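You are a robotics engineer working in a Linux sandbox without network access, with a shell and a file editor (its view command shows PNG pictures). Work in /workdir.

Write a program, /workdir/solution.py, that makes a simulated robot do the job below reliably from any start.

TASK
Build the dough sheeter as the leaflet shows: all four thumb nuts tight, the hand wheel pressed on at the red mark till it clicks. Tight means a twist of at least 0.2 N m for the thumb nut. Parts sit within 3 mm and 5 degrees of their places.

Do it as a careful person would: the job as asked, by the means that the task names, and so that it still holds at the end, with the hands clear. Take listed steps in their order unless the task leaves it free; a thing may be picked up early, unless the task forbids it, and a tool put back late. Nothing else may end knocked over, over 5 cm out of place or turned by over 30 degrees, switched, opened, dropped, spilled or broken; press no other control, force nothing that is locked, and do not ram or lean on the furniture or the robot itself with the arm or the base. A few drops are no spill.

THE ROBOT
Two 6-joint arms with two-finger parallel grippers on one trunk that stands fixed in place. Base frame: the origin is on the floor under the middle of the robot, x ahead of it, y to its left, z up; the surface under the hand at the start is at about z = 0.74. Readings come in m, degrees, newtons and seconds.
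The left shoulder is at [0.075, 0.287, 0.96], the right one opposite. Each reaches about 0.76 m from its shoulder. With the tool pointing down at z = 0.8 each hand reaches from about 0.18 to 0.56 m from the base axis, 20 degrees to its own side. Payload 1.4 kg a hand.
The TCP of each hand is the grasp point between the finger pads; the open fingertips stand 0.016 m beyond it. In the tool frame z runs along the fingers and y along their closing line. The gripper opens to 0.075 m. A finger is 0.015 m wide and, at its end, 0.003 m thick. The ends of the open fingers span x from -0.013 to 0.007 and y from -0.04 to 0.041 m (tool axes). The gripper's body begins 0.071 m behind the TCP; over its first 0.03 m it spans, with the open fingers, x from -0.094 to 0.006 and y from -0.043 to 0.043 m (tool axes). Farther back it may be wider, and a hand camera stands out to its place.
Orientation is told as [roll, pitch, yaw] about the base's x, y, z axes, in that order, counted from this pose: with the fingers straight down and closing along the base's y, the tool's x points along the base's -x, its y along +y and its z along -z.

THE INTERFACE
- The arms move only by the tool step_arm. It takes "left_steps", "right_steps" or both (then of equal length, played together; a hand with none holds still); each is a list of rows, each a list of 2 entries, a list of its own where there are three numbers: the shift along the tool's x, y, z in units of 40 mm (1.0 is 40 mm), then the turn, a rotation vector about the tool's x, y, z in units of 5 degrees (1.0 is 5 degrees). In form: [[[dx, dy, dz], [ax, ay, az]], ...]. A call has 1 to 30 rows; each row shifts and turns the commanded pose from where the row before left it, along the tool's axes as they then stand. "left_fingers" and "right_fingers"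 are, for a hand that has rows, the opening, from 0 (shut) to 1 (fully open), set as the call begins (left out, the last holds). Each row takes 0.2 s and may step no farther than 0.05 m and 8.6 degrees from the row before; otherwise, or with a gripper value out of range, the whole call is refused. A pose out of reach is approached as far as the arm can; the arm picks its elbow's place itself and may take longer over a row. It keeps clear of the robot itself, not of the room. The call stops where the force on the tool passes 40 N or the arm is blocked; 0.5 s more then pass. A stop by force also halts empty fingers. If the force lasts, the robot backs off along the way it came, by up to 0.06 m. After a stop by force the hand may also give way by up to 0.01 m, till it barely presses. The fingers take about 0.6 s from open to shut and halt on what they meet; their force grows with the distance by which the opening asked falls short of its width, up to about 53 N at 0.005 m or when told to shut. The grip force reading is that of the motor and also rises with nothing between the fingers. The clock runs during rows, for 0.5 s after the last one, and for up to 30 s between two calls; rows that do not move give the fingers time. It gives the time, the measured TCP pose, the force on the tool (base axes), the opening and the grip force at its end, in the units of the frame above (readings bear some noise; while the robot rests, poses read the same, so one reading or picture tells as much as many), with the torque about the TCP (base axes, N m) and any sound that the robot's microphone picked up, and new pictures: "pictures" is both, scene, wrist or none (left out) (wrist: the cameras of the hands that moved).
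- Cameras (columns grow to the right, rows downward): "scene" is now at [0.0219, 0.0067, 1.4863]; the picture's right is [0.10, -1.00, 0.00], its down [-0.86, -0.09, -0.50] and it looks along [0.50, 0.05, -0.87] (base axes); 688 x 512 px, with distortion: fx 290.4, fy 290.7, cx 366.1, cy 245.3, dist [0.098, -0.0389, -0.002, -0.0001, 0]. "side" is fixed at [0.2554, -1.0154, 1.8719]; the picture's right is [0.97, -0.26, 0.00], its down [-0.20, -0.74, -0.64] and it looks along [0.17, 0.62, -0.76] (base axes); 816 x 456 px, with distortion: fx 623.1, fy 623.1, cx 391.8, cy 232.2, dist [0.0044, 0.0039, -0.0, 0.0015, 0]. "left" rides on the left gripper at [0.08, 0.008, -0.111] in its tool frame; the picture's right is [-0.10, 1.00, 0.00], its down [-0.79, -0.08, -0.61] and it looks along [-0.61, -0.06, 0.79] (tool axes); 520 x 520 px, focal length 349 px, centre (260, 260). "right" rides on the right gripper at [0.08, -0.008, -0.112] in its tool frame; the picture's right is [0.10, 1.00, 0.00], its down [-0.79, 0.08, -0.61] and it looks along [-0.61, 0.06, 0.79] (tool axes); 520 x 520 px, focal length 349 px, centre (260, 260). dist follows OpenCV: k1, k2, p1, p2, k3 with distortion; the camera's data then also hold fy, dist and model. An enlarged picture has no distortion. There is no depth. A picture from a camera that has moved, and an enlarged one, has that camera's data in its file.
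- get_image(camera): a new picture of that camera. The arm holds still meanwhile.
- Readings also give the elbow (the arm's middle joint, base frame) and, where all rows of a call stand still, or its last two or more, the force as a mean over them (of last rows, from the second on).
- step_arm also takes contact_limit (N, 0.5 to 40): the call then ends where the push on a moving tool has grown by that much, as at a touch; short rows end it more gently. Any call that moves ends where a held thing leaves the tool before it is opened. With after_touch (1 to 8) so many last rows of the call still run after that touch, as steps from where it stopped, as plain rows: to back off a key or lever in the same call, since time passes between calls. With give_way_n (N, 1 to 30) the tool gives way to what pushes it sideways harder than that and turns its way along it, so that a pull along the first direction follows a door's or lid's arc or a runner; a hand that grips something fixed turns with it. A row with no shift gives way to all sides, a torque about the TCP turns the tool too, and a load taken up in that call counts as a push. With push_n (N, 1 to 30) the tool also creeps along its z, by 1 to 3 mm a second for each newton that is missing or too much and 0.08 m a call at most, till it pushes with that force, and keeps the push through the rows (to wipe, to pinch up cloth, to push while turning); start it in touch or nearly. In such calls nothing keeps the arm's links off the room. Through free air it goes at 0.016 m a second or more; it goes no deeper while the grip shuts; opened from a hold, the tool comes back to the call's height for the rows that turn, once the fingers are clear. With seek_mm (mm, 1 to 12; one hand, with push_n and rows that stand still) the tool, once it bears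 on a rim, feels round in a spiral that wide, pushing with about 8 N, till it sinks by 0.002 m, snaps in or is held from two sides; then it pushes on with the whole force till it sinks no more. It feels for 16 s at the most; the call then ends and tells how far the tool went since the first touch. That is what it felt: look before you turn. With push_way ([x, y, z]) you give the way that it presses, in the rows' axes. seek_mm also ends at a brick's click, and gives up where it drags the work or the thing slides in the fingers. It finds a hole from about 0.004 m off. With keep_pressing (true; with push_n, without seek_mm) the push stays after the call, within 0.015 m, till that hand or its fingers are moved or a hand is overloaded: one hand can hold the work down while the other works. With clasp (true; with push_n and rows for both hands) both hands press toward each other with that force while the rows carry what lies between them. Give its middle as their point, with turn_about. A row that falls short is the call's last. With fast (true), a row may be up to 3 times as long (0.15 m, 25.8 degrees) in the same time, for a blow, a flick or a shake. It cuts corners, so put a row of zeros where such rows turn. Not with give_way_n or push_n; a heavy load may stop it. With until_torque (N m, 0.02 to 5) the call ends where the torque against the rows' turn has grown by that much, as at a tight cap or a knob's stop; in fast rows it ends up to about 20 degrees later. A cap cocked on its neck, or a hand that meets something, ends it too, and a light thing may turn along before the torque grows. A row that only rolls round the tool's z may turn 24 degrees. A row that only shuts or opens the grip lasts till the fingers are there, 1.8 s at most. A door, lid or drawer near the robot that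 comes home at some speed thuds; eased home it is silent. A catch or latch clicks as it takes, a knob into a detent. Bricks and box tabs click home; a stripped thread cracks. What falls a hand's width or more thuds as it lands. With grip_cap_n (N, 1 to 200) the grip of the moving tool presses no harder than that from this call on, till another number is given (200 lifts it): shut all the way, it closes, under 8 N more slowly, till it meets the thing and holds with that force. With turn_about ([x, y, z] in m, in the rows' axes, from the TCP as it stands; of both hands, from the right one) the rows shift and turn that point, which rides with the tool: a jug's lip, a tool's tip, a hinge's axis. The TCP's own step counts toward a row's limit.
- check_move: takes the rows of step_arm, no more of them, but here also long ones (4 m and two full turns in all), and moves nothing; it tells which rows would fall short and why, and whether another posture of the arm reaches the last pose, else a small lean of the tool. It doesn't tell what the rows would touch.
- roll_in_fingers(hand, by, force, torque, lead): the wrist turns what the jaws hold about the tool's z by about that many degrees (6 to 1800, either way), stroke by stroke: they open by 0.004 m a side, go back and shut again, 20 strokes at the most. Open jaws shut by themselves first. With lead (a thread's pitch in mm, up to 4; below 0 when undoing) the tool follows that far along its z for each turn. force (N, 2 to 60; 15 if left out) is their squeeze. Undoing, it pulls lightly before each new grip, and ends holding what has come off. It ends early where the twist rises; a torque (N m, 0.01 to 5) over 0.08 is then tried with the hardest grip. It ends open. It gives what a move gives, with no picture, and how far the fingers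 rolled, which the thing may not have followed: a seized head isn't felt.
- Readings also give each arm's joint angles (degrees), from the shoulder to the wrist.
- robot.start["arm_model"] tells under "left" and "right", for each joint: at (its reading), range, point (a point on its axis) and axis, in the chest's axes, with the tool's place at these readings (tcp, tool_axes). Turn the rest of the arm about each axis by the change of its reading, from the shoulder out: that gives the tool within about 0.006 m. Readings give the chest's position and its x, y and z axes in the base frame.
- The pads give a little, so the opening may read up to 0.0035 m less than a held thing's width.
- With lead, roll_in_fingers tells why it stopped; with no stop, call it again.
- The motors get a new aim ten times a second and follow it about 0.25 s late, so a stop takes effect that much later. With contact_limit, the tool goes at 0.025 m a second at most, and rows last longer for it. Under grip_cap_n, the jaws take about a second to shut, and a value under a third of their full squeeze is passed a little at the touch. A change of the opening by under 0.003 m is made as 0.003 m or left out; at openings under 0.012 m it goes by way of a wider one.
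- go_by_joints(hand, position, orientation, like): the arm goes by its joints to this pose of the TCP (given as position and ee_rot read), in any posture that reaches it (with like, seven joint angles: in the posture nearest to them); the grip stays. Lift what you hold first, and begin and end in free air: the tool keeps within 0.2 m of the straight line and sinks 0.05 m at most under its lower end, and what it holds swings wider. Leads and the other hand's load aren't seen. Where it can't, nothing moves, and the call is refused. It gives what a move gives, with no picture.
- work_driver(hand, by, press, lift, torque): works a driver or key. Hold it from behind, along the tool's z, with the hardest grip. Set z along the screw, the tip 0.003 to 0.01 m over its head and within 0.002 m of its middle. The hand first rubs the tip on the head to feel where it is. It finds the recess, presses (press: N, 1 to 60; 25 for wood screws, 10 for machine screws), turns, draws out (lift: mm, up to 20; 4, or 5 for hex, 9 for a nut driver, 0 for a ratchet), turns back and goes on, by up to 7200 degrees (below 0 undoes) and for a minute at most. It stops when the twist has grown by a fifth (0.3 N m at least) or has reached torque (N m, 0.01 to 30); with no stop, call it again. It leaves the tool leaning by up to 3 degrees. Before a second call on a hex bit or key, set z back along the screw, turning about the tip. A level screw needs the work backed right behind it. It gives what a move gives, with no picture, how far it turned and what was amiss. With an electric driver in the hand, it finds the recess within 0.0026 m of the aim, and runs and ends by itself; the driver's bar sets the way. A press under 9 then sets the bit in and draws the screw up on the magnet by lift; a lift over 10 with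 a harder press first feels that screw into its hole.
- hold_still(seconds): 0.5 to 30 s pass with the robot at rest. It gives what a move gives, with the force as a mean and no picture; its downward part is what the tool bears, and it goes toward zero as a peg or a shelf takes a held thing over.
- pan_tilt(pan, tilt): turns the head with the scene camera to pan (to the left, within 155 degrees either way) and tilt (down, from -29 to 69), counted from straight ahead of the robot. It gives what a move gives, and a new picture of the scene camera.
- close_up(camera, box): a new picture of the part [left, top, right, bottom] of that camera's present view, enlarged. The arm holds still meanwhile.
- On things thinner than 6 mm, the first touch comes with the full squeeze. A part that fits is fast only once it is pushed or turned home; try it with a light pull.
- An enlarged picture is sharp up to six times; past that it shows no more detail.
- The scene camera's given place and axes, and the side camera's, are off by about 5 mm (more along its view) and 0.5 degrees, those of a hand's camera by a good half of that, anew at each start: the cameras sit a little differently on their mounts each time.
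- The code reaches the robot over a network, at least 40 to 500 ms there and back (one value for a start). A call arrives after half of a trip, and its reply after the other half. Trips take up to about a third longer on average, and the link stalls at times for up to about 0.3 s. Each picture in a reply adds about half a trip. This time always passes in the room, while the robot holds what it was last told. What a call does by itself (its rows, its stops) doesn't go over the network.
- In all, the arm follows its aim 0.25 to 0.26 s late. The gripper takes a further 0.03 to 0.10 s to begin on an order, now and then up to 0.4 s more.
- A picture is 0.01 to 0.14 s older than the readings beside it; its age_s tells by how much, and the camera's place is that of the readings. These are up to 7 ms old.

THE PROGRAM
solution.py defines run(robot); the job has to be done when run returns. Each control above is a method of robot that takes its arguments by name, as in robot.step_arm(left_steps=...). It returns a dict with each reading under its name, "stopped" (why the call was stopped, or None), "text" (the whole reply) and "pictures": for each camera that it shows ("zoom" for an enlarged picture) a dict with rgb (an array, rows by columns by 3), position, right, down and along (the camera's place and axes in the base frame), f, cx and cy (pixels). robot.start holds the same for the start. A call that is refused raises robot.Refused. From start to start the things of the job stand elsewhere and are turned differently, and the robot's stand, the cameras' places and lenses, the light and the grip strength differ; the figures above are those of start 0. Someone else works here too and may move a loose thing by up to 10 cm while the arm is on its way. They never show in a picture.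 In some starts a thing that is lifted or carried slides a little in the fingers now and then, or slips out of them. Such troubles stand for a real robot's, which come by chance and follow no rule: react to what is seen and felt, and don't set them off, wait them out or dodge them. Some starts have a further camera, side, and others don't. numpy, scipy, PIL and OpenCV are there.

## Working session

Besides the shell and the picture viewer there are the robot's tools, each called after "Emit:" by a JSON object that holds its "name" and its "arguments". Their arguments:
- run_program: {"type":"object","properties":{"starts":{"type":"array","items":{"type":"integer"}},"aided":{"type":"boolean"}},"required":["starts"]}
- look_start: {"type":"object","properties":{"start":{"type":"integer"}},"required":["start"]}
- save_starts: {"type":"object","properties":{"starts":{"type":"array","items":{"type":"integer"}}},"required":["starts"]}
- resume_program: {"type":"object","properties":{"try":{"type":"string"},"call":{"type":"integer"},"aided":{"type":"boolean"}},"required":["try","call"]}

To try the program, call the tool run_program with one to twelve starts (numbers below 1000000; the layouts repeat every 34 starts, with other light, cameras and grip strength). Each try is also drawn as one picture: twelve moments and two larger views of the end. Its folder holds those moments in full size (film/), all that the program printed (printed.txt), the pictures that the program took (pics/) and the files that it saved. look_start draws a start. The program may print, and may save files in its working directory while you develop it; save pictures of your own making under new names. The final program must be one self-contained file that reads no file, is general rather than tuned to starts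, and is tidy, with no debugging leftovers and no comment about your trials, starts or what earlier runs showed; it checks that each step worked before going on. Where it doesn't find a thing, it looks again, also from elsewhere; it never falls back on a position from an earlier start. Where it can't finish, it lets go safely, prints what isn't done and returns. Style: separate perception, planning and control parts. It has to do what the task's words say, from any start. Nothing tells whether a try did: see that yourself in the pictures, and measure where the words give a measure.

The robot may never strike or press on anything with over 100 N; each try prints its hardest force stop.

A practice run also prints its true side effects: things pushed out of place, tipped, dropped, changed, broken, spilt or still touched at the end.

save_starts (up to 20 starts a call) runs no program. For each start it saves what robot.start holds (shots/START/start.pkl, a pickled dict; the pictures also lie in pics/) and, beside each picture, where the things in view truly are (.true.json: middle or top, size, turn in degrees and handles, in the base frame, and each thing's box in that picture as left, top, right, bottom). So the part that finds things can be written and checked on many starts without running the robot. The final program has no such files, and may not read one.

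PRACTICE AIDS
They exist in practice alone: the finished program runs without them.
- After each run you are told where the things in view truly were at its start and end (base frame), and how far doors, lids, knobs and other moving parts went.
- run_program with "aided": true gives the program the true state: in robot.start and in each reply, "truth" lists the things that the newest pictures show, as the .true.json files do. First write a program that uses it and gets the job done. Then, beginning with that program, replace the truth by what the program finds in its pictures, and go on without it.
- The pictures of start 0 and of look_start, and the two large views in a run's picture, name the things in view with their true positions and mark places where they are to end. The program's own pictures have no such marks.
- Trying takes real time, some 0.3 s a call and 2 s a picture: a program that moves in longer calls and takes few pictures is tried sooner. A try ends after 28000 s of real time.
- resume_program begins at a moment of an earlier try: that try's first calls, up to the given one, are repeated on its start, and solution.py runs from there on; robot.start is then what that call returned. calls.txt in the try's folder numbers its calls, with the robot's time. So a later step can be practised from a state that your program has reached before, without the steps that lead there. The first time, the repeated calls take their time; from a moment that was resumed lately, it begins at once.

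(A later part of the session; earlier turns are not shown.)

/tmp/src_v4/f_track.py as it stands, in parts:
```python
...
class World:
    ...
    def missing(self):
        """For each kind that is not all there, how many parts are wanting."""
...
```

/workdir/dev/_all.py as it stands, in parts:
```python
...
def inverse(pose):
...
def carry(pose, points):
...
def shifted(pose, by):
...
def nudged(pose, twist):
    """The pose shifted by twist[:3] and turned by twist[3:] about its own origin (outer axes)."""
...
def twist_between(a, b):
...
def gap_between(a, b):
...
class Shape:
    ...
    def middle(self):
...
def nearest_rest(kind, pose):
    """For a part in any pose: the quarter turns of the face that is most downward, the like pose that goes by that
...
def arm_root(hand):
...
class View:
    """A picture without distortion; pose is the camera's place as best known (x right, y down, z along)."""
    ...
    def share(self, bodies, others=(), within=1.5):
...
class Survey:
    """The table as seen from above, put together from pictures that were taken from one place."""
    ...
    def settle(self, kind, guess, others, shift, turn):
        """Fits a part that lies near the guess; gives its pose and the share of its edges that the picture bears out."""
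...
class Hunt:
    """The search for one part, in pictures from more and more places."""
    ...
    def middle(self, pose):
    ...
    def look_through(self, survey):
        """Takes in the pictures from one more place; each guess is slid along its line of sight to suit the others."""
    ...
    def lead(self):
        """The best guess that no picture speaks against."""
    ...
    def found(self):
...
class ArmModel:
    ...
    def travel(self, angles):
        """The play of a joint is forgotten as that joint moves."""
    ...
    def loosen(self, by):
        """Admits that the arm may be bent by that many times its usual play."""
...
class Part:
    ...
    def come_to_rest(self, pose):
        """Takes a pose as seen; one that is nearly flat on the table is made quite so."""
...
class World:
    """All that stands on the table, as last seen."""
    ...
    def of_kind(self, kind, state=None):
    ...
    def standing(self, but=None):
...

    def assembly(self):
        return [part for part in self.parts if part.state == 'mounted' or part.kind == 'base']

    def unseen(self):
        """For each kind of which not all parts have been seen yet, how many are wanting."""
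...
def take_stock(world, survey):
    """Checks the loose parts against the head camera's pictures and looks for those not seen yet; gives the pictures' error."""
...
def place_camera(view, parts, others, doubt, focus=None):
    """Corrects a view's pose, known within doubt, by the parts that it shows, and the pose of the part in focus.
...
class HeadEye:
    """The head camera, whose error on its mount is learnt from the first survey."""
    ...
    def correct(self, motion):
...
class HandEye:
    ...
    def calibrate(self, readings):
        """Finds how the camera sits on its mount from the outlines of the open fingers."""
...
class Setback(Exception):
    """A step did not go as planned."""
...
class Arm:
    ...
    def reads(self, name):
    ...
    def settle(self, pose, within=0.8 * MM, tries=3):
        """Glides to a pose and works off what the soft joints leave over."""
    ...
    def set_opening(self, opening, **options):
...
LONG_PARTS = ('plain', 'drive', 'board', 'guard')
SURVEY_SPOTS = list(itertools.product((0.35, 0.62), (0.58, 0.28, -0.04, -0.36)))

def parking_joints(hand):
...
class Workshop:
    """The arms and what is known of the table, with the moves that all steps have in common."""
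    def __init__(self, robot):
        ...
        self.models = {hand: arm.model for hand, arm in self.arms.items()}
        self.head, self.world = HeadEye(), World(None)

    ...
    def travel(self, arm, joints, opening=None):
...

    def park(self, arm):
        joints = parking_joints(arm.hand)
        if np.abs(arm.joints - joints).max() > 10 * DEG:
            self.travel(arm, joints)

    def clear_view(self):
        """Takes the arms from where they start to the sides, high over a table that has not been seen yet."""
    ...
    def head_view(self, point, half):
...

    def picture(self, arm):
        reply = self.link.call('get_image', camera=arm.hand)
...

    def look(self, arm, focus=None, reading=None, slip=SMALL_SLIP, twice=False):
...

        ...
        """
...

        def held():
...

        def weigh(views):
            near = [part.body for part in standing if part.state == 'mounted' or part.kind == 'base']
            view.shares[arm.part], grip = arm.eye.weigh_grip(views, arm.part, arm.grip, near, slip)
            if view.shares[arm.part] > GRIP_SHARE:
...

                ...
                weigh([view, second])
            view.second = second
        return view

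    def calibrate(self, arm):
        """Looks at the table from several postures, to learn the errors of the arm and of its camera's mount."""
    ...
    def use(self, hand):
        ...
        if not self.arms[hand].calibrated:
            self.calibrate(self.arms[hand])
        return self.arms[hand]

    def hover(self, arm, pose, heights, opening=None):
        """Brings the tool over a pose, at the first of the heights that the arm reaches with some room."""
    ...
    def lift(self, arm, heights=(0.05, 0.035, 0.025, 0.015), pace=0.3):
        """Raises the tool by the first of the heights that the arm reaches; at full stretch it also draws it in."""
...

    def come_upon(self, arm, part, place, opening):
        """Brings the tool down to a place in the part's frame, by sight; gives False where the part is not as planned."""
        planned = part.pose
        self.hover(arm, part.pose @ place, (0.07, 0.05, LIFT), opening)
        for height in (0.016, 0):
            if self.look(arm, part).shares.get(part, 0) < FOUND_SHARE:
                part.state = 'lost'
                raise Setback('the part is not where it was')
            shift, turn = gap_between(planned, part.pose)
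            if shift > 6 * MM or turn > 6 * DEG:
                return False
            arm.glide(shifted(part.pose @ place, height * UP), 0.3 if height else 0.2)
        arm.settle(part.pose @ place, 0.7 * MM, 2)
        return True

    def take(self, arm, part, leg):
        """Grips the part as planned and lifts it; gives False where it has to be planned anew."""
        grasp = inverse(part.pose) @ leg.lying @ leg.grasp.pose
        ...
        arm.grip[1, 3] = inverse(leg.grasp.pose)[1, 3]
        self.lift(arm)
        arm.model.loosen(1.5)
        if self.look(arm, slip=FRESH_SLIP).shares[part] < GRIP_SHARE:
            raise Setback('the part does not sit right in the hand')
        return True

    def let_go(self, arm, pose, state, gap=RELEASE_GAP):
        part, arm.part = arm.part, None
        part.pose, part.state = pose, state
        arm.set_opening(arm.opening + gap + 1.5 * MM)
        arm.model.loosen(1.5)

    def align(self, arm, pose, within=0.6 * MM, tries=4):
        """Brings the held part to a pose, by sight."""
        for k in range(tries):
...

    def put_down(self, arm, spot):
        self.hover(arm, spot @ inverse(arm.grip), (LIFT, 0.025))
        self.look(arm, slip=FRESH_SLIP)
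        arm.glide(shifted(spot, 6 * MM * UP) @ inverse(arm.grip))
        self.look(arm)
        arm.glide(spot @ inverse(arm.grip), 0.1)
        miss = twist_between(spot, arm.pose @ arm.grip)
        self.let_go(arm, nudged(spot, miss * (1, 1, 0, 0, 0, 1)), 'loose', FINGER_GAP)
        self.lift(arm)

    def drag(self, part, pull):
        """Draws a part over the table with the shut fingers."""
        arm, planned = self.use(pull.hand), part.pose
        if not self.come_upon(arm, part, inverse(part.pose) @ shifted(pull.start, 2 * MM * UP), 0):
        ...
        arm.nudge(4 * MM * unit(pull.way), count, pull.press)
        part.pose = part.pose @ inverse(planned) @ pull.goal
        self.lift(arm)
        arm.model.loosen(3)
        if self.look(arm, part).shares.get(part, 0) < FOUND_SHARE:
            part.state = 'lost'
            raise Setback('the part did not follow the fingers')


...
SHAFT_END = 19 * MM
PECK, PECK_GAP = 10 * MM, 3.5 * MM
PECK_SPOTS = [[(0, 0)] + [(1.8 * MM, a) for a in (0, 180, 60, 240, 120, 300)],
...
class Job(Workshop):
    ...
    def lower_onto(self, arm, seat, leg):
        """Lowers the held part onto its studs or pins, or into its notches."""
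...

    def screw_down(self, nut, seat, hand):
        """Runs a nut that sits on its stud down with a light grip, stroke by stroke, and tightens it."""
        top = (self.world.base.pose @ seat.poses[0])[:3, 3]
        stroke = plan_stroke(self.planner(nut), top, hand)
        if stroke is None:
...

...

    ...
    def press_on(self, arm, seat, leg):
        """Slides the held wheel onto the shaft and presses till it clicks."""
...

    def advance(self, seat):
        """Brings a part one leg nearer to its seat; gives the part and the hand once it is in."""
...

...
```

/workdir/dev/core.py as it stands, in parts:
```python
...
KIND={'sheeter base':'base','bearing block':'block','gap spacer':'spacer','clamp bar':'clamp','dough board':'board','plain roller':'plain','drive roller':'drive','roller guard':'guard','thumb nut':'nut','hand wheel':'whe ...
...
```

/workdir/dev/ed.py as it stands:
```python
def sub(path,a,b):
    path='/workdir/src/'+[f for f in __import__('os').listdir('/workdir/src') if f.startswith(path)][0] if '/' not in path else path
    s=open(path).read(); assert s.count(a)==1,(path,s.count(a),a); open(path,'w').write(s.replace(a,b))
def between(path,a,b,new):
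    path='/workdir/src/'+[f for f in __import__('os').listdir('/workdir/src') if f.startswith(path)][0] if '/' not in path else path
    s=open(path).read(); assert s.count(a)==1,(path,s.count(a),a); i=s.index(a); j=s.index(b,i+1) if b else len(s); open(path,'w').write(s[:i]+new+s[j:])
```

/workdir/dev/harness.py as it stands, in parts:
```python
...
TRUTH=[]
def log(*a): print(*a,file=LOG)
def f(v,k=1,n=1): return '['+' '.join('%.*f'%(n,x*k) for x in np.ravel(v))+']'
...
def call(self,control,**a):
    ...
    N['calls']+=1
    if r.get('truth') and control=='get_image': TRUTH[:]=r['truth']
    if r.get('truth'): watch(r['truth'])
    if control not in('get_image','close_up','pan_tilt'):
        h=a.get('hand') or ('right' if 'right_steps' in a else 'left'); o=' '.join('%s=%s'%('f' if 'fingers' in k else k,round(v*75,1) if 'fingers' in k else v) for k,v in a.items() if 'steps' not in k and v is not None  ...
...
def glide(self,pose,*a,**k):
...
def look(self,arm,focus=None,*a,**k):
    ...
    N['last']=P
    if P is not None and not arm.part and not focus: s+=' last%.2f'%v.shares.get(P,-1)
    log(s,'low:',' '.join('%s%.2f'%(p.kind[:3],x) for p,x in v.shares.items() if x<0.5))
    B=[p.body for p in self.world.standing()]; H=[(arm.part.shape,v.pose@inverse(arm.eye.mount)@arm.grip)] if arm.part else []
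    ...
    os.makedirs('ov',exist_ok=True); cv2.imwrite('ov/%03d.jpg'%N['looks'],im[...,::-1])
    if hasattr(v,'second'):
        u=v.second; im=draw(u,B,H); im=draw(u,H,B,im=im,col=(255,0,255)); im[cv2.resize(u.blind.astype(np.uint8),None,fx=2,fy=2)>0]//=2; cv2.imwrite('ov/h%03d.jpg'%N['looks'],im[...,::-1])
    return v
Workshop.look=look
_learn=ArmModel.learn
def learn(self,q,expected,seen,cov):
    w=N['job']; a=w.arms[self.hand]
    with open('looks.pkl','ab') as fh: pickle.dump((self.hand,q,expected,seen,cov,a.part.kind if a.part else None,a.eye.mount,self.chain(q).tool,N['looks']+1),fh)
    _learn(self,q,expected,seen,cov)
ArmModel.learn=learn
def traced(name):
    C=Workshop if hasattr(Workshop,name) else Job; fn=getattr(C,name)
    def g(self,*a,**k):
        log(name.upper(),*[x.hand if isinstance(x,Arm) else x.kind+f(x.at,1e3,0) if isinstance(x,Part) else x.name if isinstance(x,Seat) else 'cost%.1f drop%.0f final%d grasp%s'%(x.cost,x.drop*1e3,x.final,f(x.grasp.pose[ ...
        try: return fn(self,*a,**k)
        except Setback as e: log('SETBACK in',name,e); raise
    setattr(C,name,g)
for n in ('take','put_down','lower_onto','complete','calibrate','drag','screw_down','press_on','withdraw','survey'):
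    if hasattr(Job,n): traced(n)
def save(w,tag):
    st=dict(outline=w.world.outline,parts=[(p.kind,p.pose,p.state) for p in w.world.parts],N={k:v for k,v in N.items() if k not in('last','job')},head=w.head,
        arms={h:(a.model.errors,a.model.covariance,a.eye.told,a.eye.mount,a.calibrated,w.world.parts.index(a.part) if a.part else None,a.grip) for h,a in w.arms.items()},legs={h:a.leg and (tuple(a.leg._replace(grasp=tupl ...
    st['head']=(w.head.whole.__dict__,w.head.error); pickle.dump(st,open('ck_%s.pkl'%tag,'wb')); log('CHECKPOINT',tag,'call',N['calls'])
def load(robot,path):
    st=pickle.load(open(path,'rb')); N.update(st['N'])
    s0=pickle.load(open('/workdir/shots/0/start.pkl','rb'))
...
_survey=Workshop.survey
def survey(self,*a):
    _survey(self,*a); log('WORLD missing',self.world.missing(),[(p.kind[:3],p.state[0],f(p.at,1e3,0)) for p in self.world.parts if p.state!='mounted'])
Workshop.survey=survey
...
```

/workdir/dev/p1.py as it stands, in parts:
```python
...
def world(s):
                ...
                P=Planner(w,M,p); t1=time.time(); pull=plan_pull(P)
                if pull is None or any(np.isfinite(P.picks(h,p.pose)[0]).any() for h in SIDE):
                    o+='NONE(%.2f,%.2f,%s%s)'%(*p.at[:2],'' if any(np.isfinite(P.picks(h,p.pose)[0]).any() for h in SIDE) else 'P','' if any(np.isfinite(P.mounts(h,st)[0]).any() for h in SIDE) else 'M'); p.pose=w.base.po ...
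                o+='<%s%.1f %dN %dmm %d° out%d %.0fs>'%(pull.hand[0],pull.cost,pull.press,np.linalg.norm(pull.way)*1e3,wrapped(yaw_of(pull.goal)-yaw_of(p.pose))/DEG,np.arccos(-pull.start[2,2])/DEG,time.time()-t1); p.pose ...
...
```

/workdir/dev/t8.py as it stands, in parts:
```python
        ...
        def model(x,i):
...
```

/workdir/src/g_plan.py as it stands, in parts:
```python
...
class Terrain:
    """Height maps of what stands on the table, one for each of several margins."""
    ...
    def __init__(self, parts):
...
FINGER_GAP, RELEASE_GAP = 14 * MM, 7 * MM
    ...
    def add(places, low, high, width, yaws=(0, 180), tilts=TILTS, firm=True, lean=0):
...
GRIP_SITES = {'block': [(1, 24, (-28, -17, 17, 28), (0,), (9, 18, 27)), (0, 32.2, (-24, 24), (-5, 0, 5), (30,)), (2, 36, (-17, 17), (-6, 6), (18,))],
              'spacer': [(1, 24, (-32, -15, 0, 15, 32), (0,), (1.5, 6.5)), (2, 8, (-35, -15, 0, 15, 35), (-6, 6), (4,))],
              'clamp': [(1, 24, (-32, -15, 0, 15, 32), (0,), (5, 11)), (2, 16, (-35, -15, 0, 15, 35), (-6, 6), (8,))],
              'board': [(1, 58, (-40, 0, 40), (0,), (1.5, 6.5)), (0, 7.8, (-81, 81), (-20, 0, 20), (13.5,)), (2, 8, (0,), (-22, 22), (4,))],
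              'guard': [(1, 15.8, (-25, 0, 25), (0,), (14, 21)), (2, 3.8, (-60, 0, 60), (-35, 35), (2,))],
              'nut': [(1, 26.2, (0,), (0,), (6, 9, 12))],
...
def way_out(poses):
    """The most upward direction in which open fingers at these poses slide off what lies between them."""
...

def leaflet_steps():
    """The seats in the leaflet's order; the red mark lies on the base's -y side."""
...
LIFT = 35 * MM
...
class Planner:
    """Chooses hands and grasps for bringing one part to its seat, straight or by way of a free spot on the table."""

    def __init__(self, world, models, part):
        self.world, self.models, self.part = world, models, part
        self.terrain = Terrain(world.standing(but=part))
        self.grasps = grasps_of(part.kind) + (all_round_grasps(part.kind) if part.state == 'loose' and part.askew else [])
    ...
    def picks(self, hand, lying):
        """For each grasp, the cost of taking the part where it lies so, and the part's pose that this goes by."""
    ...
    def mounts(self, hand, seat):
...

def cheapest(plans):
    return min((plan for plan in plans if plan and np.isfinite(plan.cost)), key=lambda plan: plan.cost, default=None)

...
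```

```bash
cd /workdir/dev; cat > /tmp/e4.py <<'EOF'
from ed import *
between('i','    def survey(','    def picture(','''    def survey(self, seat=None):
        """Looks over the whole table with the head and brings the world up to date; seat is the one that is being filled."""
        for arm in self.arms.values():
            self.park(arm)
        if self.head.whole is None:
            self.head.whole = View(self.link.call('pan_tilt', pan=HEAD_PAN, tilt=HEAD_TILT)['pictures']['scene'])
        survey = Survey([self.head_view((x, y, TABLE_Z), 0.3) for x, y in SURVEY_SPOTS], self.world.outline)
        motion = take_stock(self.world, survey)
        self.head.correct(motion)
        for view in survey.views:
            view.pose = inverse(motion) @ view.pose
        for part in sorted(self.world.lost(), key=lambda part: not (seat and part.kind == seat.kind)):
            self.hunt(part, survey, seat if seat and part.kind == seat.kind else None)

    def glance(self, point, height, eyes):
        """A survey of the surroundings of a point through a hand's camera, or None where no hand gets there."""
        glance = plan_glance(self.world, self.arms, point, height, eyes)
        if glance is None:
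            return None
        arm = self.use(glance.hand)
        self.travel(arm, glance.joints, FULL_OPENING)
        return Survey([self.look(arm)], self.world.outline)

    def hunt(self, part, survey, seat):
        """Looks for a lost part in the head's survey and from other places, till two of them agree on how it lies."""
        base, last = self.world.base, carry(part.pose, part.shape.middle)
        hints = [part.pose]
        if seat:
            hints += [shifted(base.pose @ seat.poses[0], share * base.pose[:3, :3] @ seat.entry) for share in np.linspace(0, 1, 12)]
        hunt = Hunt(part.kind, last, [other.body for other in self.world.standing()], hints)
        hunt.look_through(survey)
        spots = [last] * 2 + list(carry(base.pose, HIDING_PLACES))
        height = max(base.at[2] + 0.11, last[2] - 0.01) + 0.06 * (part.kind in LONG_PARTS)
        for spot in spots:
            point = hunt.middle(hunt.lead().pose) if hunt.lead() else np.r_[spot[:2], TABLE_Z + 0.02]
            seen = self.glance(point, max(height, point[2] + 0.07), [other.eye for other in hunt.surveys])
            if seen:
                hunt.look_through(seen)
            if hunt.found():
                part.come_to_rest(hunt.lead().pose)
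                if seat and seated_pose(base, seat, part) is not None:
                    part.pose, part.state = seated_pose(base, seat, part), 'mounted'
                return

''')
sub('i','''SURVEY_SPOTS = ''','''HIDING_PLACES = [(0.14, 0, 0), (0, 0.14, 0), (0, -0.16, 0), (-0.14, 0, 0)]
SURVEY_SPOTS = ''')
sub('f','''    def assembly(self):''','''    def lost(self):
        return [part for part in self.parts if part.state == 'lost']

    def assembly(self):''')
sub('i','''            near = [part.body for part in standing if part.state == 'mounted' or part.kind == 'base']
''','''            near = [part.body for part in self.world.assembly()]
''')
sub('i','''            view.second = second
        return view''','''        view.base_share = view.share([part.body for part in self.world.assembly()], held(), 2.5)
        return view''')
between('i','    def come_upon(','    def take(','''    def come_upon(self, arm, part, place, opening):
        """Brings the tool down to a place in the part's frame, by sight; gives False where the part is not as planned."""
        planned = part.pose
        way = way_out(planned @ place) if opening else UP
        self.hover(arm, shifted(planned @ place, 0.025 * way), (0.045, 0.025, 0.01), opening)
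        for height in (0.025, 0.012, 0) if way[2] < 0.99 else (0.016, 0):
            if self.look(arm, part).shares.get(part, 0) < FOUND_SHARE:
                part.state = 'lost'
                raise Setback('the part is not where it was')
            shift, turn = gap_between(planned, part.pose)
            if shift > 6 * MM or turn > 6 * DEG:
                return False
            arm.glide(shifted(part.pose @ place, height * way), 0.3 if height else 0.2)
        arm.settle(part.pose @ place, 0.7 * MM, 2)
        return True

''')
sub('i','''                raise Setback('the part does not sit right in the hand')
            shift, turn''','''                raise Setback('the part does not sit right in the hand')
            if view.base_share < 0.33:
                raise Setback('the base is not where it was')
            shift, turn''')
between('i','    def put_down(','    def drag(','''    def put_down(self, arm, spot):
        self.hover(arm, spot @ inverse(arm.grip), (LIFT, 0.025))
        self.look(arm, slip=FRESH_SLIP)
        arm.glide(shifted(spot, 6 * MM * UP) @ inverse(arm.grip), contact_limit=20)
        self.look(arm)
        arm.glide(spot @ inverse(arm.grip), 0.1, contact_limit=15)
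        part, pose = arm.part, arm.pose @ arm.grip
        on_table = carry(spot, part.shape.skin)[:, 2].min() < TABLE_Z + 1.5 * MM
        self.let_go(arm, nearest_rest(part.kind, pose)[2] if on_table else nudged(spot, twist_between(spot, pose) * (1, 1, 0, 0, 0, 1)),
                    'loose', FINGER_GAP)
        self.lift(arm)

''')
sub('i','''        part.pose = part.pose @ inverse(planned) @ pull.goal
        self.lift(arm)
        arm.model.loosen(3)
        if self.look(arm, part).shares.get(part, 0) < FOUND_SHARE:
            part.state = 'lost'
            raise Setback('the part did not follow the fingers')''','''        part.pose = part.pose @ inverse(planned) @ pull.goal
        self.lift(arm)
        arm.model.loosen(3)
        if part.askew or self.look(arm, part).shares.get(part, 0) < FOUND_SHARE:
            part.state = 'lost'
            self.survey()''')
sub('g','''def leaflet_steps():''','''def seated_pose(base, seat, part):
    """The pose of the seat that a part has, if it is in that seat."""
    pairs = itertools.product(base.pose @ seat.poses, part.pose @ ALIKE[part.kind])
    return next((a for a, b in pairs if np.abs(a - b)[:3, 3].max() < 3.5 * MM and np.abs(a - b)[:3, :3].max() < 0.1), None)


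def leaflet_steps():''')
sub('j','''        self.lift(arm)
        self.look(arm)

    def tighten(''','''        self.lift(arm)
        if self.look(arm).shares.get(part, 0) < FOUND_SHARE:
            self.check_seated(part)

    def check_seated(self, part):
        """Has the head take a look at a part that was let go over its seat."""
        for arm in self.arms.values():
            self.park(arm)
        view = self.head_view(part.at, 0.21)
        if place_camera(view, self.world.standing(), (), HeadEye.DOUBT) and view.shares.get(part, 1) < FOUND_SHARE:
            part.state = 'lost'
            raise Setback('the part is not in its seat')

    def tighten(''')
between('j','    def advance(',None,'''    def carry_out(self, part, leg, seat):
        """Takes a part and brings it where the leg ends."""
        arm = self.use(leg.hand)
        try:
            if not self.take(arm, part, leg):
                return
            if not leg.final:
                self.put_down(arm, leg.goal)
            elif seat.kind == 'wheel':
                self.press_on(arm, seat, arm.leg)
            else:
                self.lower_onto(arm, seat, arm.leg)
        except Setback:
            if part.state != 'lost':
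                part.failures.append(leg)
            raise

    def free(self, part):
        """Draws a part that no hand can take to where one can, or first moves away a loose part that is in the way."""
        pull = plan_pull(self.planner(part))
        if pull is None or pull.cost > EASY_PULL:
            move = plan_clearing(self.world, self.models, part, pull.cost if pull else np.inf)
            if move:
                return self.carry_out(*move, None)
        if pull is None:
            raise Setback('no hand gets at the part')
        self.drag(part, pull)

    def advance(self, seat):
        """Brings a part one leg nearer to its seat; one that has fallen goes first."""
        parts = self.world.of_kind(seat.kind, 'loose')
        parts = [part for part in parts if part.askew] or parts
        if not parts:
            raise Setback('the part is not to be seen')
        legs = [(part, leg) for part in parts for leg in [self.planner(part).next_leg(seat)] if leg]
        if legs:
            self.carry_out(*min(legs, key=lambda pair: pair[1].cost), seat)
        elif any(np.isfinite(self.planner(parts[0]).mounts(hand, seat)[0]).any() for hand in SIDE):
            self.free(min(parts, key=lambda part: min(np.linalg.norm(part.at - arm_root(hand)) for hand in SIDE)))
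        else:
            raise Setback('no hand gets at the seat')

    def withdraw(self):
        """Puts back what a hand still holds and takes the hands clear."""
        for arm in self.arms.values():
            if arm.part:
                self.lift(arm)
                self.put_down(arm, arm.leg.lying)
            elif not self.is_parked(arm):
                if arm.opening > 3 * MM and arm.reads('grasp_force') > 10:
                    arm.set_opening(arm.opening + FINGER_GAP)
                self.lift(arm)
            self.park(arm)

    def complete(self, seat):
        """Does one step of the leaflet, with fresh looks and new tries where it goes wrong; tells if it is done."""
        before, setbacks, upset = self.world.assembly(), 0, False
        for _ in range(MOST_MOVES):
            try:
                if upset:
                    self.withdraw()
                    self.survey(seat if len(self.world.assembly()) == len(before) else None)
                    upset = False
                placed = [part for part in self.world.assembly() if part not in before]
                if not placed:
                    self.advance(seat)
                    continue
                if seat.kind == 'nut':
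                    self.screw_down(placed[0], seat)
                return True
            except Setback as setback:
                print(f'{seat.name}: {setback}')
                setbacks, upset = setbacks + 1, True
                if setbacks > MOST_SETBACKS:
                    break
        return False

    def prepare(self):
        """Finds the base and all parts; what the head does not find is looked for with the hands."""
        self.clear_view()
        self.survey()
        if self.world.unseen():
            self.survey()
        if not self.world.of_kind('base'):
            raise Setback('the base is not to be seen')
        for kind, count in self.world.unseen().items():
            for _ in range(count):
                self.world.add(kind, self.world.base.pose).state = 'lost'
        if self.world.lost():
            self.survey()

    def finish(self):
        """Leaves the hands empty and clear."""
        for _ in range(3):
            try:
                return self.withdraw()
            except Setback as setback:
                print(f'taking the hands clear: {setback}')


def run(robot):
    job, steps = Job(robot), leaflet_steps()
    undone = list(steps)
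    try:
        job.prepare()
        for seat in steps:
            if job.complete(seat):
                undone = [other for other in undone if other is not seat]
            elif seat.kind != 'nut':
                break
    except Setback as setback:
        print(setback)
    job.finish()
    print('Not done: ' + ', '.join(seat.name for seat in undone) if undone else 'The sheeter is built.')
''')
sub('j','''PECK, PECK_GAP =''','''MOST_MOVES, MOST_SETBACKS, EASY_PULL = 30, 7, 4
PECK, PECK_GAP =''')
sub('j','''    def screw_down(self, nut, seat, hand):''','''    def screw_down(self, nut, seat):''')
sub('j','''plan_stroke(self.planner(nut), top, hand)''','''plan_stroke(self.planner(nut), top, self.busy)''')
sub('i','''    def park(self, arm):
        joints = parking_joints(arm.hand)
        if np.abs(arm.joints - joints).max() > 10 * DEG:
            self.travel(arm, joints)
''','''    def is_parked(self, arm):
        return np.abs(arm.joints - parking_joints(arm.hand)).max() < 10 * DEG

    def park(self, arm):
        if not self.is_parked(arm):
            self.travel(arm, parking_joints(arm.hand))
''')
sub('i','''            self.calibrate(self.arms[hand])
        return self.arms[hand]''','''            self.calibrate(self.arms[hand])
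        self.busy = hand
        return self.arms[hand]''')
sub('i','''        self.head, self.world = HeadEye(), World(None)''','''        self.head, self.world, self.busy = HeadEye(), World(None), None''')
s=open('/workdir/src/g_plan.py').read()
s+='''

def plan_clearing(world, models, part, cost):
    """A loose part that keeps the hands from another one, which costs so much to pull, and a leg that takes it away."""
    others = [other for other in world.standing(but=part) if other.state == 'loose' and other.kind in GRIP_SITES]
    for other in sorted(others, key=lambda other: np.linalg.norm(other.at - part.at))[:3]:
        planner = Planner(world, models, part, without=other)
        if any(np.isfinite(planner.picks(hand, part.pose)[0]).any() for hand in SIDE) or cheapest([plan_pull(planner)], cost - 2):
            leg = Planner(world, models, other).next_leg(next(seat for seat in leaflet_steps() if seat.kind == other.kind), part.at)
            if leg:
                return other, leg
    return None
'''
open('/workdir/src/g_plan.py','w').write(s)
sub('g','''    def __init__(self, world, models, part):
        self.world, self.models, self.part = world, models, part
        self.terrain = Terrain(world.standing(but=part))''','''    def __init__(self, world, models, part, without=None):
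        self.world, self.models, self.part = world, models, part
        self.terrain = Terrain([other for other in world.standing(but=part) if other is not without])''')
sub('g','''def cheapest(plans):
    return min((plan for plan in plans if plan and np.isfinite(plan.cost))''','''def cheapest(plans, limit=np.inf):
    return min((plan for plan in plans if plan and plan.cost < limit)''')
sub('./harness.py',"""    if hasattr(v,'second'):
        u=v.second;""","""    if N.get('second'):
        u=N.pop('second');""")
sub('./harness.py',"""Workshop.look=look
""","""Workshop.look=look
_hv=Workshop.head_view
def hv(self,p,half):
    v=_hv(self,p,half)
    if half<0.25: N['second']=v
    return v
Workshop.head_view=hv
_lt=Hunt.look_through
def lt(self,survey):
    t0=time.time(); N['hunts']=N.get('hunts',0)+1
    if len(self.surveys)==0: self.tag=N['hunts']; self.hints=[g.pose for g in self.guesses]
    _lt(self,survey)
    T=[t for t in TRUTH if KIND.get(t['name'])==self.kind]
    def near(g):
        if not T: return ''
        c=self.middle(g.pose); t=min(T,key=lambda t:np.linalg.norm(t['centre']-c)); return ' EST-TRUE%s tilt%s'%(f(c-t['centre'],1e3),t.get('tilt'))
    log('  HUNT%d %s views%d %.0fs found%d'%(self.tag,self.kind,len(self.surveys),time.time()-t0,self.found()))
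    for g in self.guesses[:3]: log('     %s%.0f'%('*' if g is self.lead() else ' ',g.score),f(g.shares,1,2),f(self.middle(g.pose),1e3,0),'up',f(g.pose[2,:3],1,2),near(g))
    pickle.dump(dict(kind=self.kind,last=self.last,known=[([k for k in SHAPES if SHAPES[k] is s][0],p) for s,p in self.known],hints=self.hints,outline=survey.outline,truth=T,
        surveys=[[dict(jpg=cv2.imencode('.png',v.rgb)[1],f=v.f,centre=v.centre,pose=v.pose,blind=np.packbits(v.blind)) for v in s.views] for s in self.surveys]),open('hunt%02d.pkl'%self.tag,'wb'))
Hunt.look_through=lt
""")
sub('./harness.py',"""if P is not None and not arm.part and not focus: s+=' last%.2f'%v.shares.get(P,-1)""","""if P is not None and not arm.part and not focus: s+=' last%.2f'%v.shares.get(P,-1)
    s+=' B%.2f'%v.base_share""")
sub('./harness.py',"""self.world.missing()""","""self.world.unseen()""")
sub('./harness.py',"""'withdraw','survey'):""","""'withdraw','survey','hunt','check_seated','free','peck_around'):""")
sub('./harness.py',"""if k not in('last','job')}""","""if k not in('last','job','second')}""")
sub('./harness.py',"""    if r.get('truth') and control=='get_image': TRUTH[:]=r['truth']""","""    if r.get('truth') and control=='get_image': TRUTH[:]=r['truth']
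    if r.get('truth') and control=='close_up':
        for t in r['truth']: TRUTH[:]=[u for u in TRUTH if u['name']!=t['name'] or np.linalg.norm(np.subtract(u['centre'],t['centre']))>0.004]+[t]""")
sub('./p1.py',"""                    o+='NONE(""","""                    mv=plan_clearing(w,M,p,np.inf)
                    if mv: mv[0].pose=mv[1].goal; o+='{%s %s%.1f}'%(mv[0].kind,mv[1].hand[0],mv[1].cost); continue
                    o+='NONE(""")
sub('./p1.py',"""                if pull is None or any(""","""                mv=plan_clearing(w,M,p,pull.cost) if pull and pull.cost>EASY_PULL else None
                if mv: mv[0].pose=mv[1].goal; o+='{%s %s%.1f}'%(mv[0].kind,mv[1].hand[0],mv[1].cost); continue
                if pull is None or any(""")
EOF
PYTHONPATH=. python /tmp/e4.py; export OMP_NUM_THREADS=1; (python p1.py 5 18 10 > /tmp/p1a.txt 2>&1 &) ; python p1.py 2 1 14 > /tmp/p1b.txt 2>&1; sleep 10; cat /tmp/p1a.txt /tmp/p1b.txt
```

```text
5 [0.51 0.19] blo:L1.5 blo:R2.5 pla:L0.7 boa:L*L2.0/3 boa:R*L0.8/0 spa:L2.6 spa:{wheel r3.1}<r2.9 8N 99mm -46° out50 3s>R2.8 blo:RL0.4 blo:R1.3 dri:L0.1 cla:L1.8 cla:L2.0 gua:L0.5 nut:L0.2(l140 t18 2.8) nut:L0.2(l160 t10 2.7) nut:L0.3(l120 t36 3.5) nut:L0.2(l200 t10 2.4) whe:R0.5 17s
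18 [0.55 0.07] blo:L2.0 blo:R2.0 pla:L0.7 boa:L*L3.7/9 boa:R*R1.4/0 spa:RL1.6 spa:R1.9 blo:L0.7 blo:R0.7 dri:L0.3 cla:RL1.5 cla:<r-0.8 3N 50mm 14° out50 4s>R1.8 gua:L1.0 nut:L0.4(l120 t36 3.5) nut:R0.4(r120 t36 3.4) nut:R0.7(r80 t41 4.3) nut:L0.1(l160 t10 2.8) whe:<r1.4 3N 100mm 0° out50 6s>R0.9 21s
10 [0.56 0.17] blo:L2.3 blo:R3.2 pla:L0.3 boa:L*L4.0/12 boa:<r2.0 3N 20mm -8° out54 8s>R*R3.5/15 spa:L1.3 spa:R4.1 blo:RL0.5 blo:R3.2 dri:L0.7 cla:L1.9 cla:R3.8 gua:L3.0 nut:L0.4(l120 t36 3.5) nut:L0.4(l120 t36 3.5) nut:L0.7(l80 t41 4.3) nut:L0.2(l160 t10 2.8) whe:R4.5 18s
2 [0.45 0.22] blo:L1.5 blo:L1.8 pla:L0.3 boa:L1.6/3 boa:L*L0.8/0 spa:L1.1 spa:{wheel r2.8}<r3.1 8N 100mm -49° out50 2s>R2.9 blo:RL0.3 blo:NONE(0.87,0.08,P) dri:L0.1 cla:L1.8 cla:L2.2 gua:L0.4 nut:L0.1(l200 t0 2.4) nut:L0.1(l200 t0 2.4) nut:L0.2(l200 t10 2.5) nut:L0.2(l200 t0 2.4) whe:R0.5 28s
1 [0.46 0.12] blo:L1.5 blo:R1.9 pla:L0.3 boa:L*L1.1/3 boa:R*L0.9/0 spa:RL1.2 spa:R1.4 blo:L0.7 blo:R0.6 dri:L0.1 cla:RL1.3 cla:R1.6 gua:L0.4 nut:L0.1(l200 t10 2.4) nut:L0.1(l160 t10 2.7) nut:L0.4(l120 t31 3.3) nut:L0.1(l200 t0 2.4) whe:R1.6 11s
14 [0.49 0.21] blo:L1.5 blo:L2.0 pla:L0.7 boa:L*L1.1/3 boa:R*L1.2/3 spa:L1.2 spa:L1.4 blo:L1.0 blo:R1.3 dri:L0.2 cla:L1.8 cla:R2.4 gua:L2.1 nut:L0.1(l200 t10 2.5) nut:L0.1(l200 t10 2.4) nut:L0.2(l140 t25 3.0) nut:L0.1(l200 t0 2.4) whe:<r0.2 3N 100mm -1° out50 8s>RR0.5 17s
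```

```bash
cd /workdir; ls; wc -l src/*.py; cat dev/main_dev.py; cat dev/main_noscrew.py; cat dev/harness.py; cat dev/core.py
```

```text
dev
pics
runs
shots
solution.py
src
start0
   281 src/a_geom.py
   136 src/b_parts.py
   124 src/c_robot.py
   225 src/d_vision.py
   193 src/e_survey.py
   158 src/ee_hunt.py
   333 src/f_track.py
   509 src/g_plan.py
   127 src/h_control.py
   257 src/i_job.py
   278 src/j_steps.py
  2621 total
import sys
sys.path.insert(0,'/workdir/dev')
from harness import *
def run(robot):
    w=Job(robot); w.prepare()
    pickle.dump((w.world.outline,[(p.kind,p.pose) for p in w.world.parts]),open('world.pkl','wb'))
    play(w)
import sys
sys.path.insert(0,'/workdir/dev')
from harness import *
def run(robot):
    Job.screw_down=lambda *a: None
    w=Job(robot); w.prepare()
    pickle.dump((w.world.outline,[(p.kind,p.pose) for p in w.world.parts]),open('world.pkl','wb'))
    play(w)
import os
os.environ['OMP_NUM_THREADS']=os.environ['OPENBLAS_NUM_THREADS']='1'
from core import *
import core, traceback
cv2.setNumThreads(1)
LOG=open('log.txt','a',buffering=1); N=dict(calls=0,looks=0)
TRUTH=[]
def log(*a): print(*a,file=LOG)
def f(v,k=1,n=1): return '['+' '.join('%.*f'%(n,x*k) for x in np.ravel(v))+']'
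def tw(t): return f(t[:3],1e3)+f(t[3:],1/DEG)
SEEN={}
def watch(T):
    for name in {t['name'] for t in T}:
        new=[t for t in T if t['name']==name]; old=SEEN.setdefault(name,[]); left=list(range(len(old))); rest=[]
        for t in new:
            k=min(left,key=lambda k:np.linalg.norm(np.subtract(old[k]['centre'],t['centre'])),default=None)
            if k is not None and np.linalg.norm(np.subtract(old[k]['centre'],t['centre']))<0.0025: left.remove(k)
            else: rest.append(t)
        for t in rest:
            k=min(left,key=lambda k:np.linalg.norm(np.subtract(old[k]['centre'],t['centre'])),default=None)
            if k is None or len(old)<KIT.get(KIND.get(name),1): old.append(t); continue
            left.remove(k); w=N.get('job'); held=w and any(a.part and a.part.kind==KIND.get(name) for a in w.arms.values())
            if not held: log('   MOVED',name,f(old[k]['centre'],1e3,0),'->',f(t['centre'],1e3,0),'yaw',old[k]['yaw'],t['yaw'],'tilt',t.get('tilt'))
            old[k]=t
_call=Link.call
def call(self,control,**a):
    t0=time.time()
    try: r=_call(self,control,**a)
    except Setback as e: log('REFUSED',e); raise
    N['calls']+=1
    if r.get('truth') and control=='get_image': TRUTH[:]=r['truth']
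    if r.get('truth') and control=='close_up':
        for t in r['truth']: TRUTH[:]=[u for u in TRUTH if u['name']!=t['name'] or np.linalg.norm(np.subtract(u['centre'],t['centre']))>0.004]+[t]
    if r.get('truth'): watch(r['truth'])
    if control not in('get_image','close_up','pan_tilt'):
        h=a.get('hand') or ('right' if 'right_steps' in a else 'left'); o=' '.join('%s=%s'%('f' if 'fingers' in k else k,round(v*75,1) if 'fingers' in k else v) for k,v in a.items() if 'steps' not in k and v is not None and k!='push_way')
        log('  #%d %.0fs(%.0f) %s n%d'%(N['calls'],r['time_s'],time.time()-t0,h[0],len(a.get(h+'_steps',()))),f(r[h+'_position'],1e3),f(r[h+'_ee_rot']),'F',f(r[h+'_wrist_force'],1,0),'T',f(r[h+'_torque'],1,2),'w%.1f g%.0f'%(r[h+'_gripper_width']*1e3,r[h+'_grasp_force']),o or '',r['stopped'] or '',
            {k:v for k,v in r.items() if not k.startswith(('left_','right_','chest','head','stopped','left joints','right joints')) and k not in('stopped','text','time_s','pictures','truth')} or '')
        open('texts.txt','a').write('#%d %s\n'%(N['calls'],r['text']))
    return r
Link.call=call
_glide=Arm.glide
def glide(self,pose,*a,**k):
    t0=twist_between(self.pose,pose); r=_glide(self,pose,*a,**k); log('     glide',tw(t0),'left',tw(twist_between(self.pose,pose))); return r
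Arm.glide=glide
_look=Workshop.look
def look(self,arm,focus=None,*a,**k):
    N['job']=self; p0=arm.pose; g0=arm.grip; f0=focus.pose if focus else None
    v=_look(self,arm,focus,*a,**k); N['looks']+=1
    s='  look%d %s ok%d tool%s'%(N['looks'],arm.hand[0],v.located,tw(twist_between(p0,arm.pose)))
    if arm.part: s+=' grip%.2f%s'%(v.shares[arm.part],tw(twist_between(g0,arm.grip)))
    if focus: s+=' focus%.2f%s'%(v.shares.get(focus,-1),tw(twist_between(f0,focus.pose)))
    P=arm.part or focus or N.get('last')
    if P is not None and TRUTH and not isinstance(P,dict):
        c=carry(arm.pose@arm.grip if arm.part else P.pose,(P.shape.low+P.shape.high)/2)
        T=[t for t in TRUTH if KIND.get(t['name'])==P.kind]
        if T: t=min(T,key=lambda t:np.linalg.norm(t['centre']-c)); s+=' EST-TRUE%s ray%s'%(f(c-t['centre'],1e3),f(unit(c-v.pose[:3,3]),1,2))+(' tilt%s'%t['tilt'] if t.get('tilt') else '')
    N['last']=P
    if P is not None and not arm.part and not focus: s+=' last%.2f'%v.shares.get(P,-1)
    s+=' B%.2f'%v.base_share
    log(s,'low:',' '.join('%s%.2f'%(p.kind[:3],x) for p,x in v.shares.items() if x<0.5))
    B=[p.body for p in self.world.standing()]; H=[(arm.part.shape,v.pose@inverse(arm.eye.mount)@arm.grip)] if arm.part else []
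    im=draw(v,B,H); im=draw(v,H,(),im=im,col=(255,0,255)) if H else im
    os.makedirs('ov',exist_ok=True); cv2.imwrite('ov/%03d.jpg'%N['looks'],im[...,::-1])
    if N.get('second'):
        u=N.pop('second'); im=draw(u,B,H); im=draw(u,H,B,im=im,col=(255,0,255)); im[cv2.resize(u.blind.astype(np.uint8),None,fx=2,fy=2)>0]//=2; cv2.imwrite('ov/h%03d.jpg'%N['looks'],im[...,::-1])
    return v
Workshop.look=look
_hv=Workshop.head_view
def hv(self,p,half):
    v=_hv(self,p,half)
    if half<0.25: N['second']=v
    return v
Workshop.head_view=hv
_lt=Hunt.look_through
def lt(self,survey):
    t0=time.time(); N['hunts']=N.get('hunts',0)+1
    if len(self.surveys)==0: self.tag=N['hunts']; self.hints=[g.pose for g in self.guesses]
    _lt(self,survey)
    T=[t for t in TRUTH if KIND.get(t['name'])==self.kind]
    def near(g):
        if not T: return ''
        c=self.middle(g.pose); t=min(T,key=lambda t:np.linalg.norm(t['centre']-c)); return ' EST-TRUE%s tilt%s'%(f(c-t['centre'],1e3),t.get('tilt'))
    log('  HUNT%d %s views%d %.0fs found%d'%(self.tag,self.kind,len(self.surveys),time.time()-t0,self.found()))
    for g in self.guesses[:3]: log('     %s%.0f'%('*' if g is self.lead() else ' ',g.score),f(g.shares,1,2),f(self.middle(g.pose),1e3,0),'up',f(g.pose[2,:3],1,2),near(g))
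    pickle.dump(dict(kind=self.kind,last=self.last,known=[([k for k in SHAPES if SHAPES[k] is s][0],p) for s,p in self.known],hints=self.hints,outline=survey.outline,truth=T,
        surveys=[[dict(jpg=cv2.imencode('.png',v.rgb)[1],f=v.f,centre=v.centre,pose=v.pose,blind=np.packbits(v.blind)) for v in s.views] for s in self.surveys]),open('hunt%02d.pkl'%self.tag,'wb'))
Hunt.look_through=lt
_learn=ArmModel.learn
def learn(self,q,expected,seen,cov):
    w=N['job']; a=w.arms[self.hand]
    with open('looks.pkl','ab') as fh: pickle.dump((self.hand,q,expected,seen,cov,a.part.kind if a.part else None,a.eye.mount,self.chain(q).tool,N['looks']+1),fh)
    _learn(self,q,expected,seen,cov)
ArmModel.learn=learn
def traced(name):
    C=Workshop if hasattr(Workshop,name) else Job; fn=getattr(C,name)
    def g(self,*a,**k):
        log(name.upper(),*[x.hand if isinstance(x,Arm) else x.kind+f(x.at,1e3,0) if isinstance(x,Part) else x.name if isinstance(x,Seat) else 'cost%.1f drop%.0f final%d grasp%s'%(x.cost,x.drop*1e3,x.final,f(x.grasp.pose[:3,3],1e3,0)+f(x.grasp.pose[:3,2],1,2)) if isinstance(x,Leg) else 'pull %s cost%.1f %dN way%s z%s'%(x.hand,x.cost,x.press,f(x.way,1e3,0),f(x.start[:3,2],1,2)) if isinstance(x,Pull) else '' for x in a])
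        try: return fn(self,*a,**k)
        except Setback as e: log('SETBACK in',name,e); raise
    setattr(C,name,g)
for n in ('take','put_down','lower_onto','complete','calibrate','drag','screw_down','press_on','withdraw','survey','hunt','check_seated','free','peck_around'):
    if hasattr(Job,n): traced(n)
def save(w,tag):
    st=dict(outline=w.world.outline,parts=[(p.kind,p.pose,p.state) for p in w.world.parts],N={k:v for k,v in N.items() if k not in('last','job','second')},head=w.head,
        arms={h:(a.model.errors,a.model.covariance,a.eye.told,a.eye.mount,a.calibrated,w.world.parts.index(a.part) if a.part else None,a.grip) for h,a in w.arms.items()},legs={h:a.leg and (tuple(a.leg._replace(grasp=tuple(a.leg.grasp)))) for h,a in w.arms.items()})
    st['head']=(w.head.whole.__dict__,w.head.error); pickle.dump(st,open('ck_%s.pkl'%tag,'wb')); log('CHECKPOINT',tag,'call',N['calls'])
def load(robot,path):
    st=pickle.load(open(path,'rb')); N.update(st['N'])
    s0=pickle.load(open('/workdir/shots/0/start.pkl','rb'))
    class R0: start=s0
    w=Job(R0); w.link.robot=robot
    w.link.reading=robot.start if 'left_position' in robot.start else None
    if w.link.reading is None: w.link.call('hold_still',seconds=0.5)
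    w.world.outline=st['outline']; w.head.whole=View.__new__(View); w.head.whole.__dict__,w.head.error=st['head']
    for k,p,s in st['parts']: w.world.add(k,p).state=s
    for h,a in w.arms.items():
        a.model.errors,a.model.covariance,a.eye.told,a.eye.mount,a.calibrated,i,a.grip=st['arms'][h]; a.part=None if i is None else w.world.parts[i]
        l=st.get('legs',{}).get(h)
        if l: a.leg=Leg(*l); a.leg=a.leg._replace(grasp=Grasp(*a.leg.grasp))
    return w
def snap(w,name,at=None,half=0.16):
    whole=View(w.link.call('get_image',camera='scene')['pictures']['scene']); at=w.world.base.at+[0,0,.05] if at is None else at
    hf=half*whole.f/0.8*whole.size/whole.size[0]*1.3; m=whole.project(at)
    z=w.link.call('close_up',camera='scene',box=[int(v) for v in np.r_[m-hf,m+hf]])['pictures']['zoom']; cv2.imwrite(name+'.jpg',z['rgb'][...,::-1])

_survey=Workshop.survey
def survey(self,*a):
    _survey(self,*a); log('WORLD missing',self.world.unseen(),[(p.kind[:3],p.state[0],f(p.at,1e3,0)) for p in self.world.parts if p.state!='mounted'])
Workshop.survey=survey
def play(w,first=0,last=18):
    t0=time.time()
    for i,st in list(enumerate(leaflet_steps()))[first:last]:
        save(w,i)
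        if not w.complete(st): print('FAILED',i,st.name); break
    else: save(w,i+1); print('ALL DONE')
    try: w.withdraw()
    except Setback as e: print('withdraw',e)
    snap(w,'end'); print('calls',N['calls'],'real %.0f s'%(time.time()-t0))
import sys,os,pickle,time
sys.path[:0]=['/workdir/src','/workdir/dev']
import glob
exec(compile(''.join(open(f).read() for f in sorted(glob.glob('/workdir/src/*.py'))),'/workdir/dev/_all.py','exec'))
open('/workdir/dev/_all.py','w').write(''.join(open(f).read() for f in sorted(glob.glob('/workdir/src/*.py'))))
from sheet import sheet
np.set_printoptions(precision=4,suppress=True,linewidth=170)
def draw(view,bodies,others=(),k=2,im=None,col=(0,255,0)):
    if im is None: im=cv2.resize(view.rgb,None,fx=k,fy=k,interpolation=cv2.INTER_CUBIC)
    p,t,_=view.visible_edges(bodies,others,most=5000)
    for u in view.project(p): cv2.circle(im,tuple(np.rint(((u+0.5)*k-0.5)*16).astype(int).tolist()),12,col,-1,cv2.LINE_AA,4)
    return im
import json
KIND={'sheeter base':'base','bearing block':'block','gap spacer':'spacer','clamp bar':'clamp','dough board':'board','plain roller':'plain','drive roller':'drive','roller guard':'guard','thumb nut':'nut','hand wheel':'wheel'}
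def truth(s):
    th={}
    for f in glob.glob(f'/workdir/shots/{s}/pics/*.true.json'):
        for t in json.load(open(f))['things']: th[(t['name'],tuple(t['centre']))]=t
    out=[]
    for (n,c),t in sorted(th.items()):
        k=KIND[n]; a=(t['yaw']+(0 if k in('board','guard') else 90))*DEG
        p=flat(c[0],c[1],a,0.766 if k in('plain','drive') else 0.74)
        if k=='drive': p=p@frame((-0.0145,0,0))
        out.append((k,p))
    return out
```

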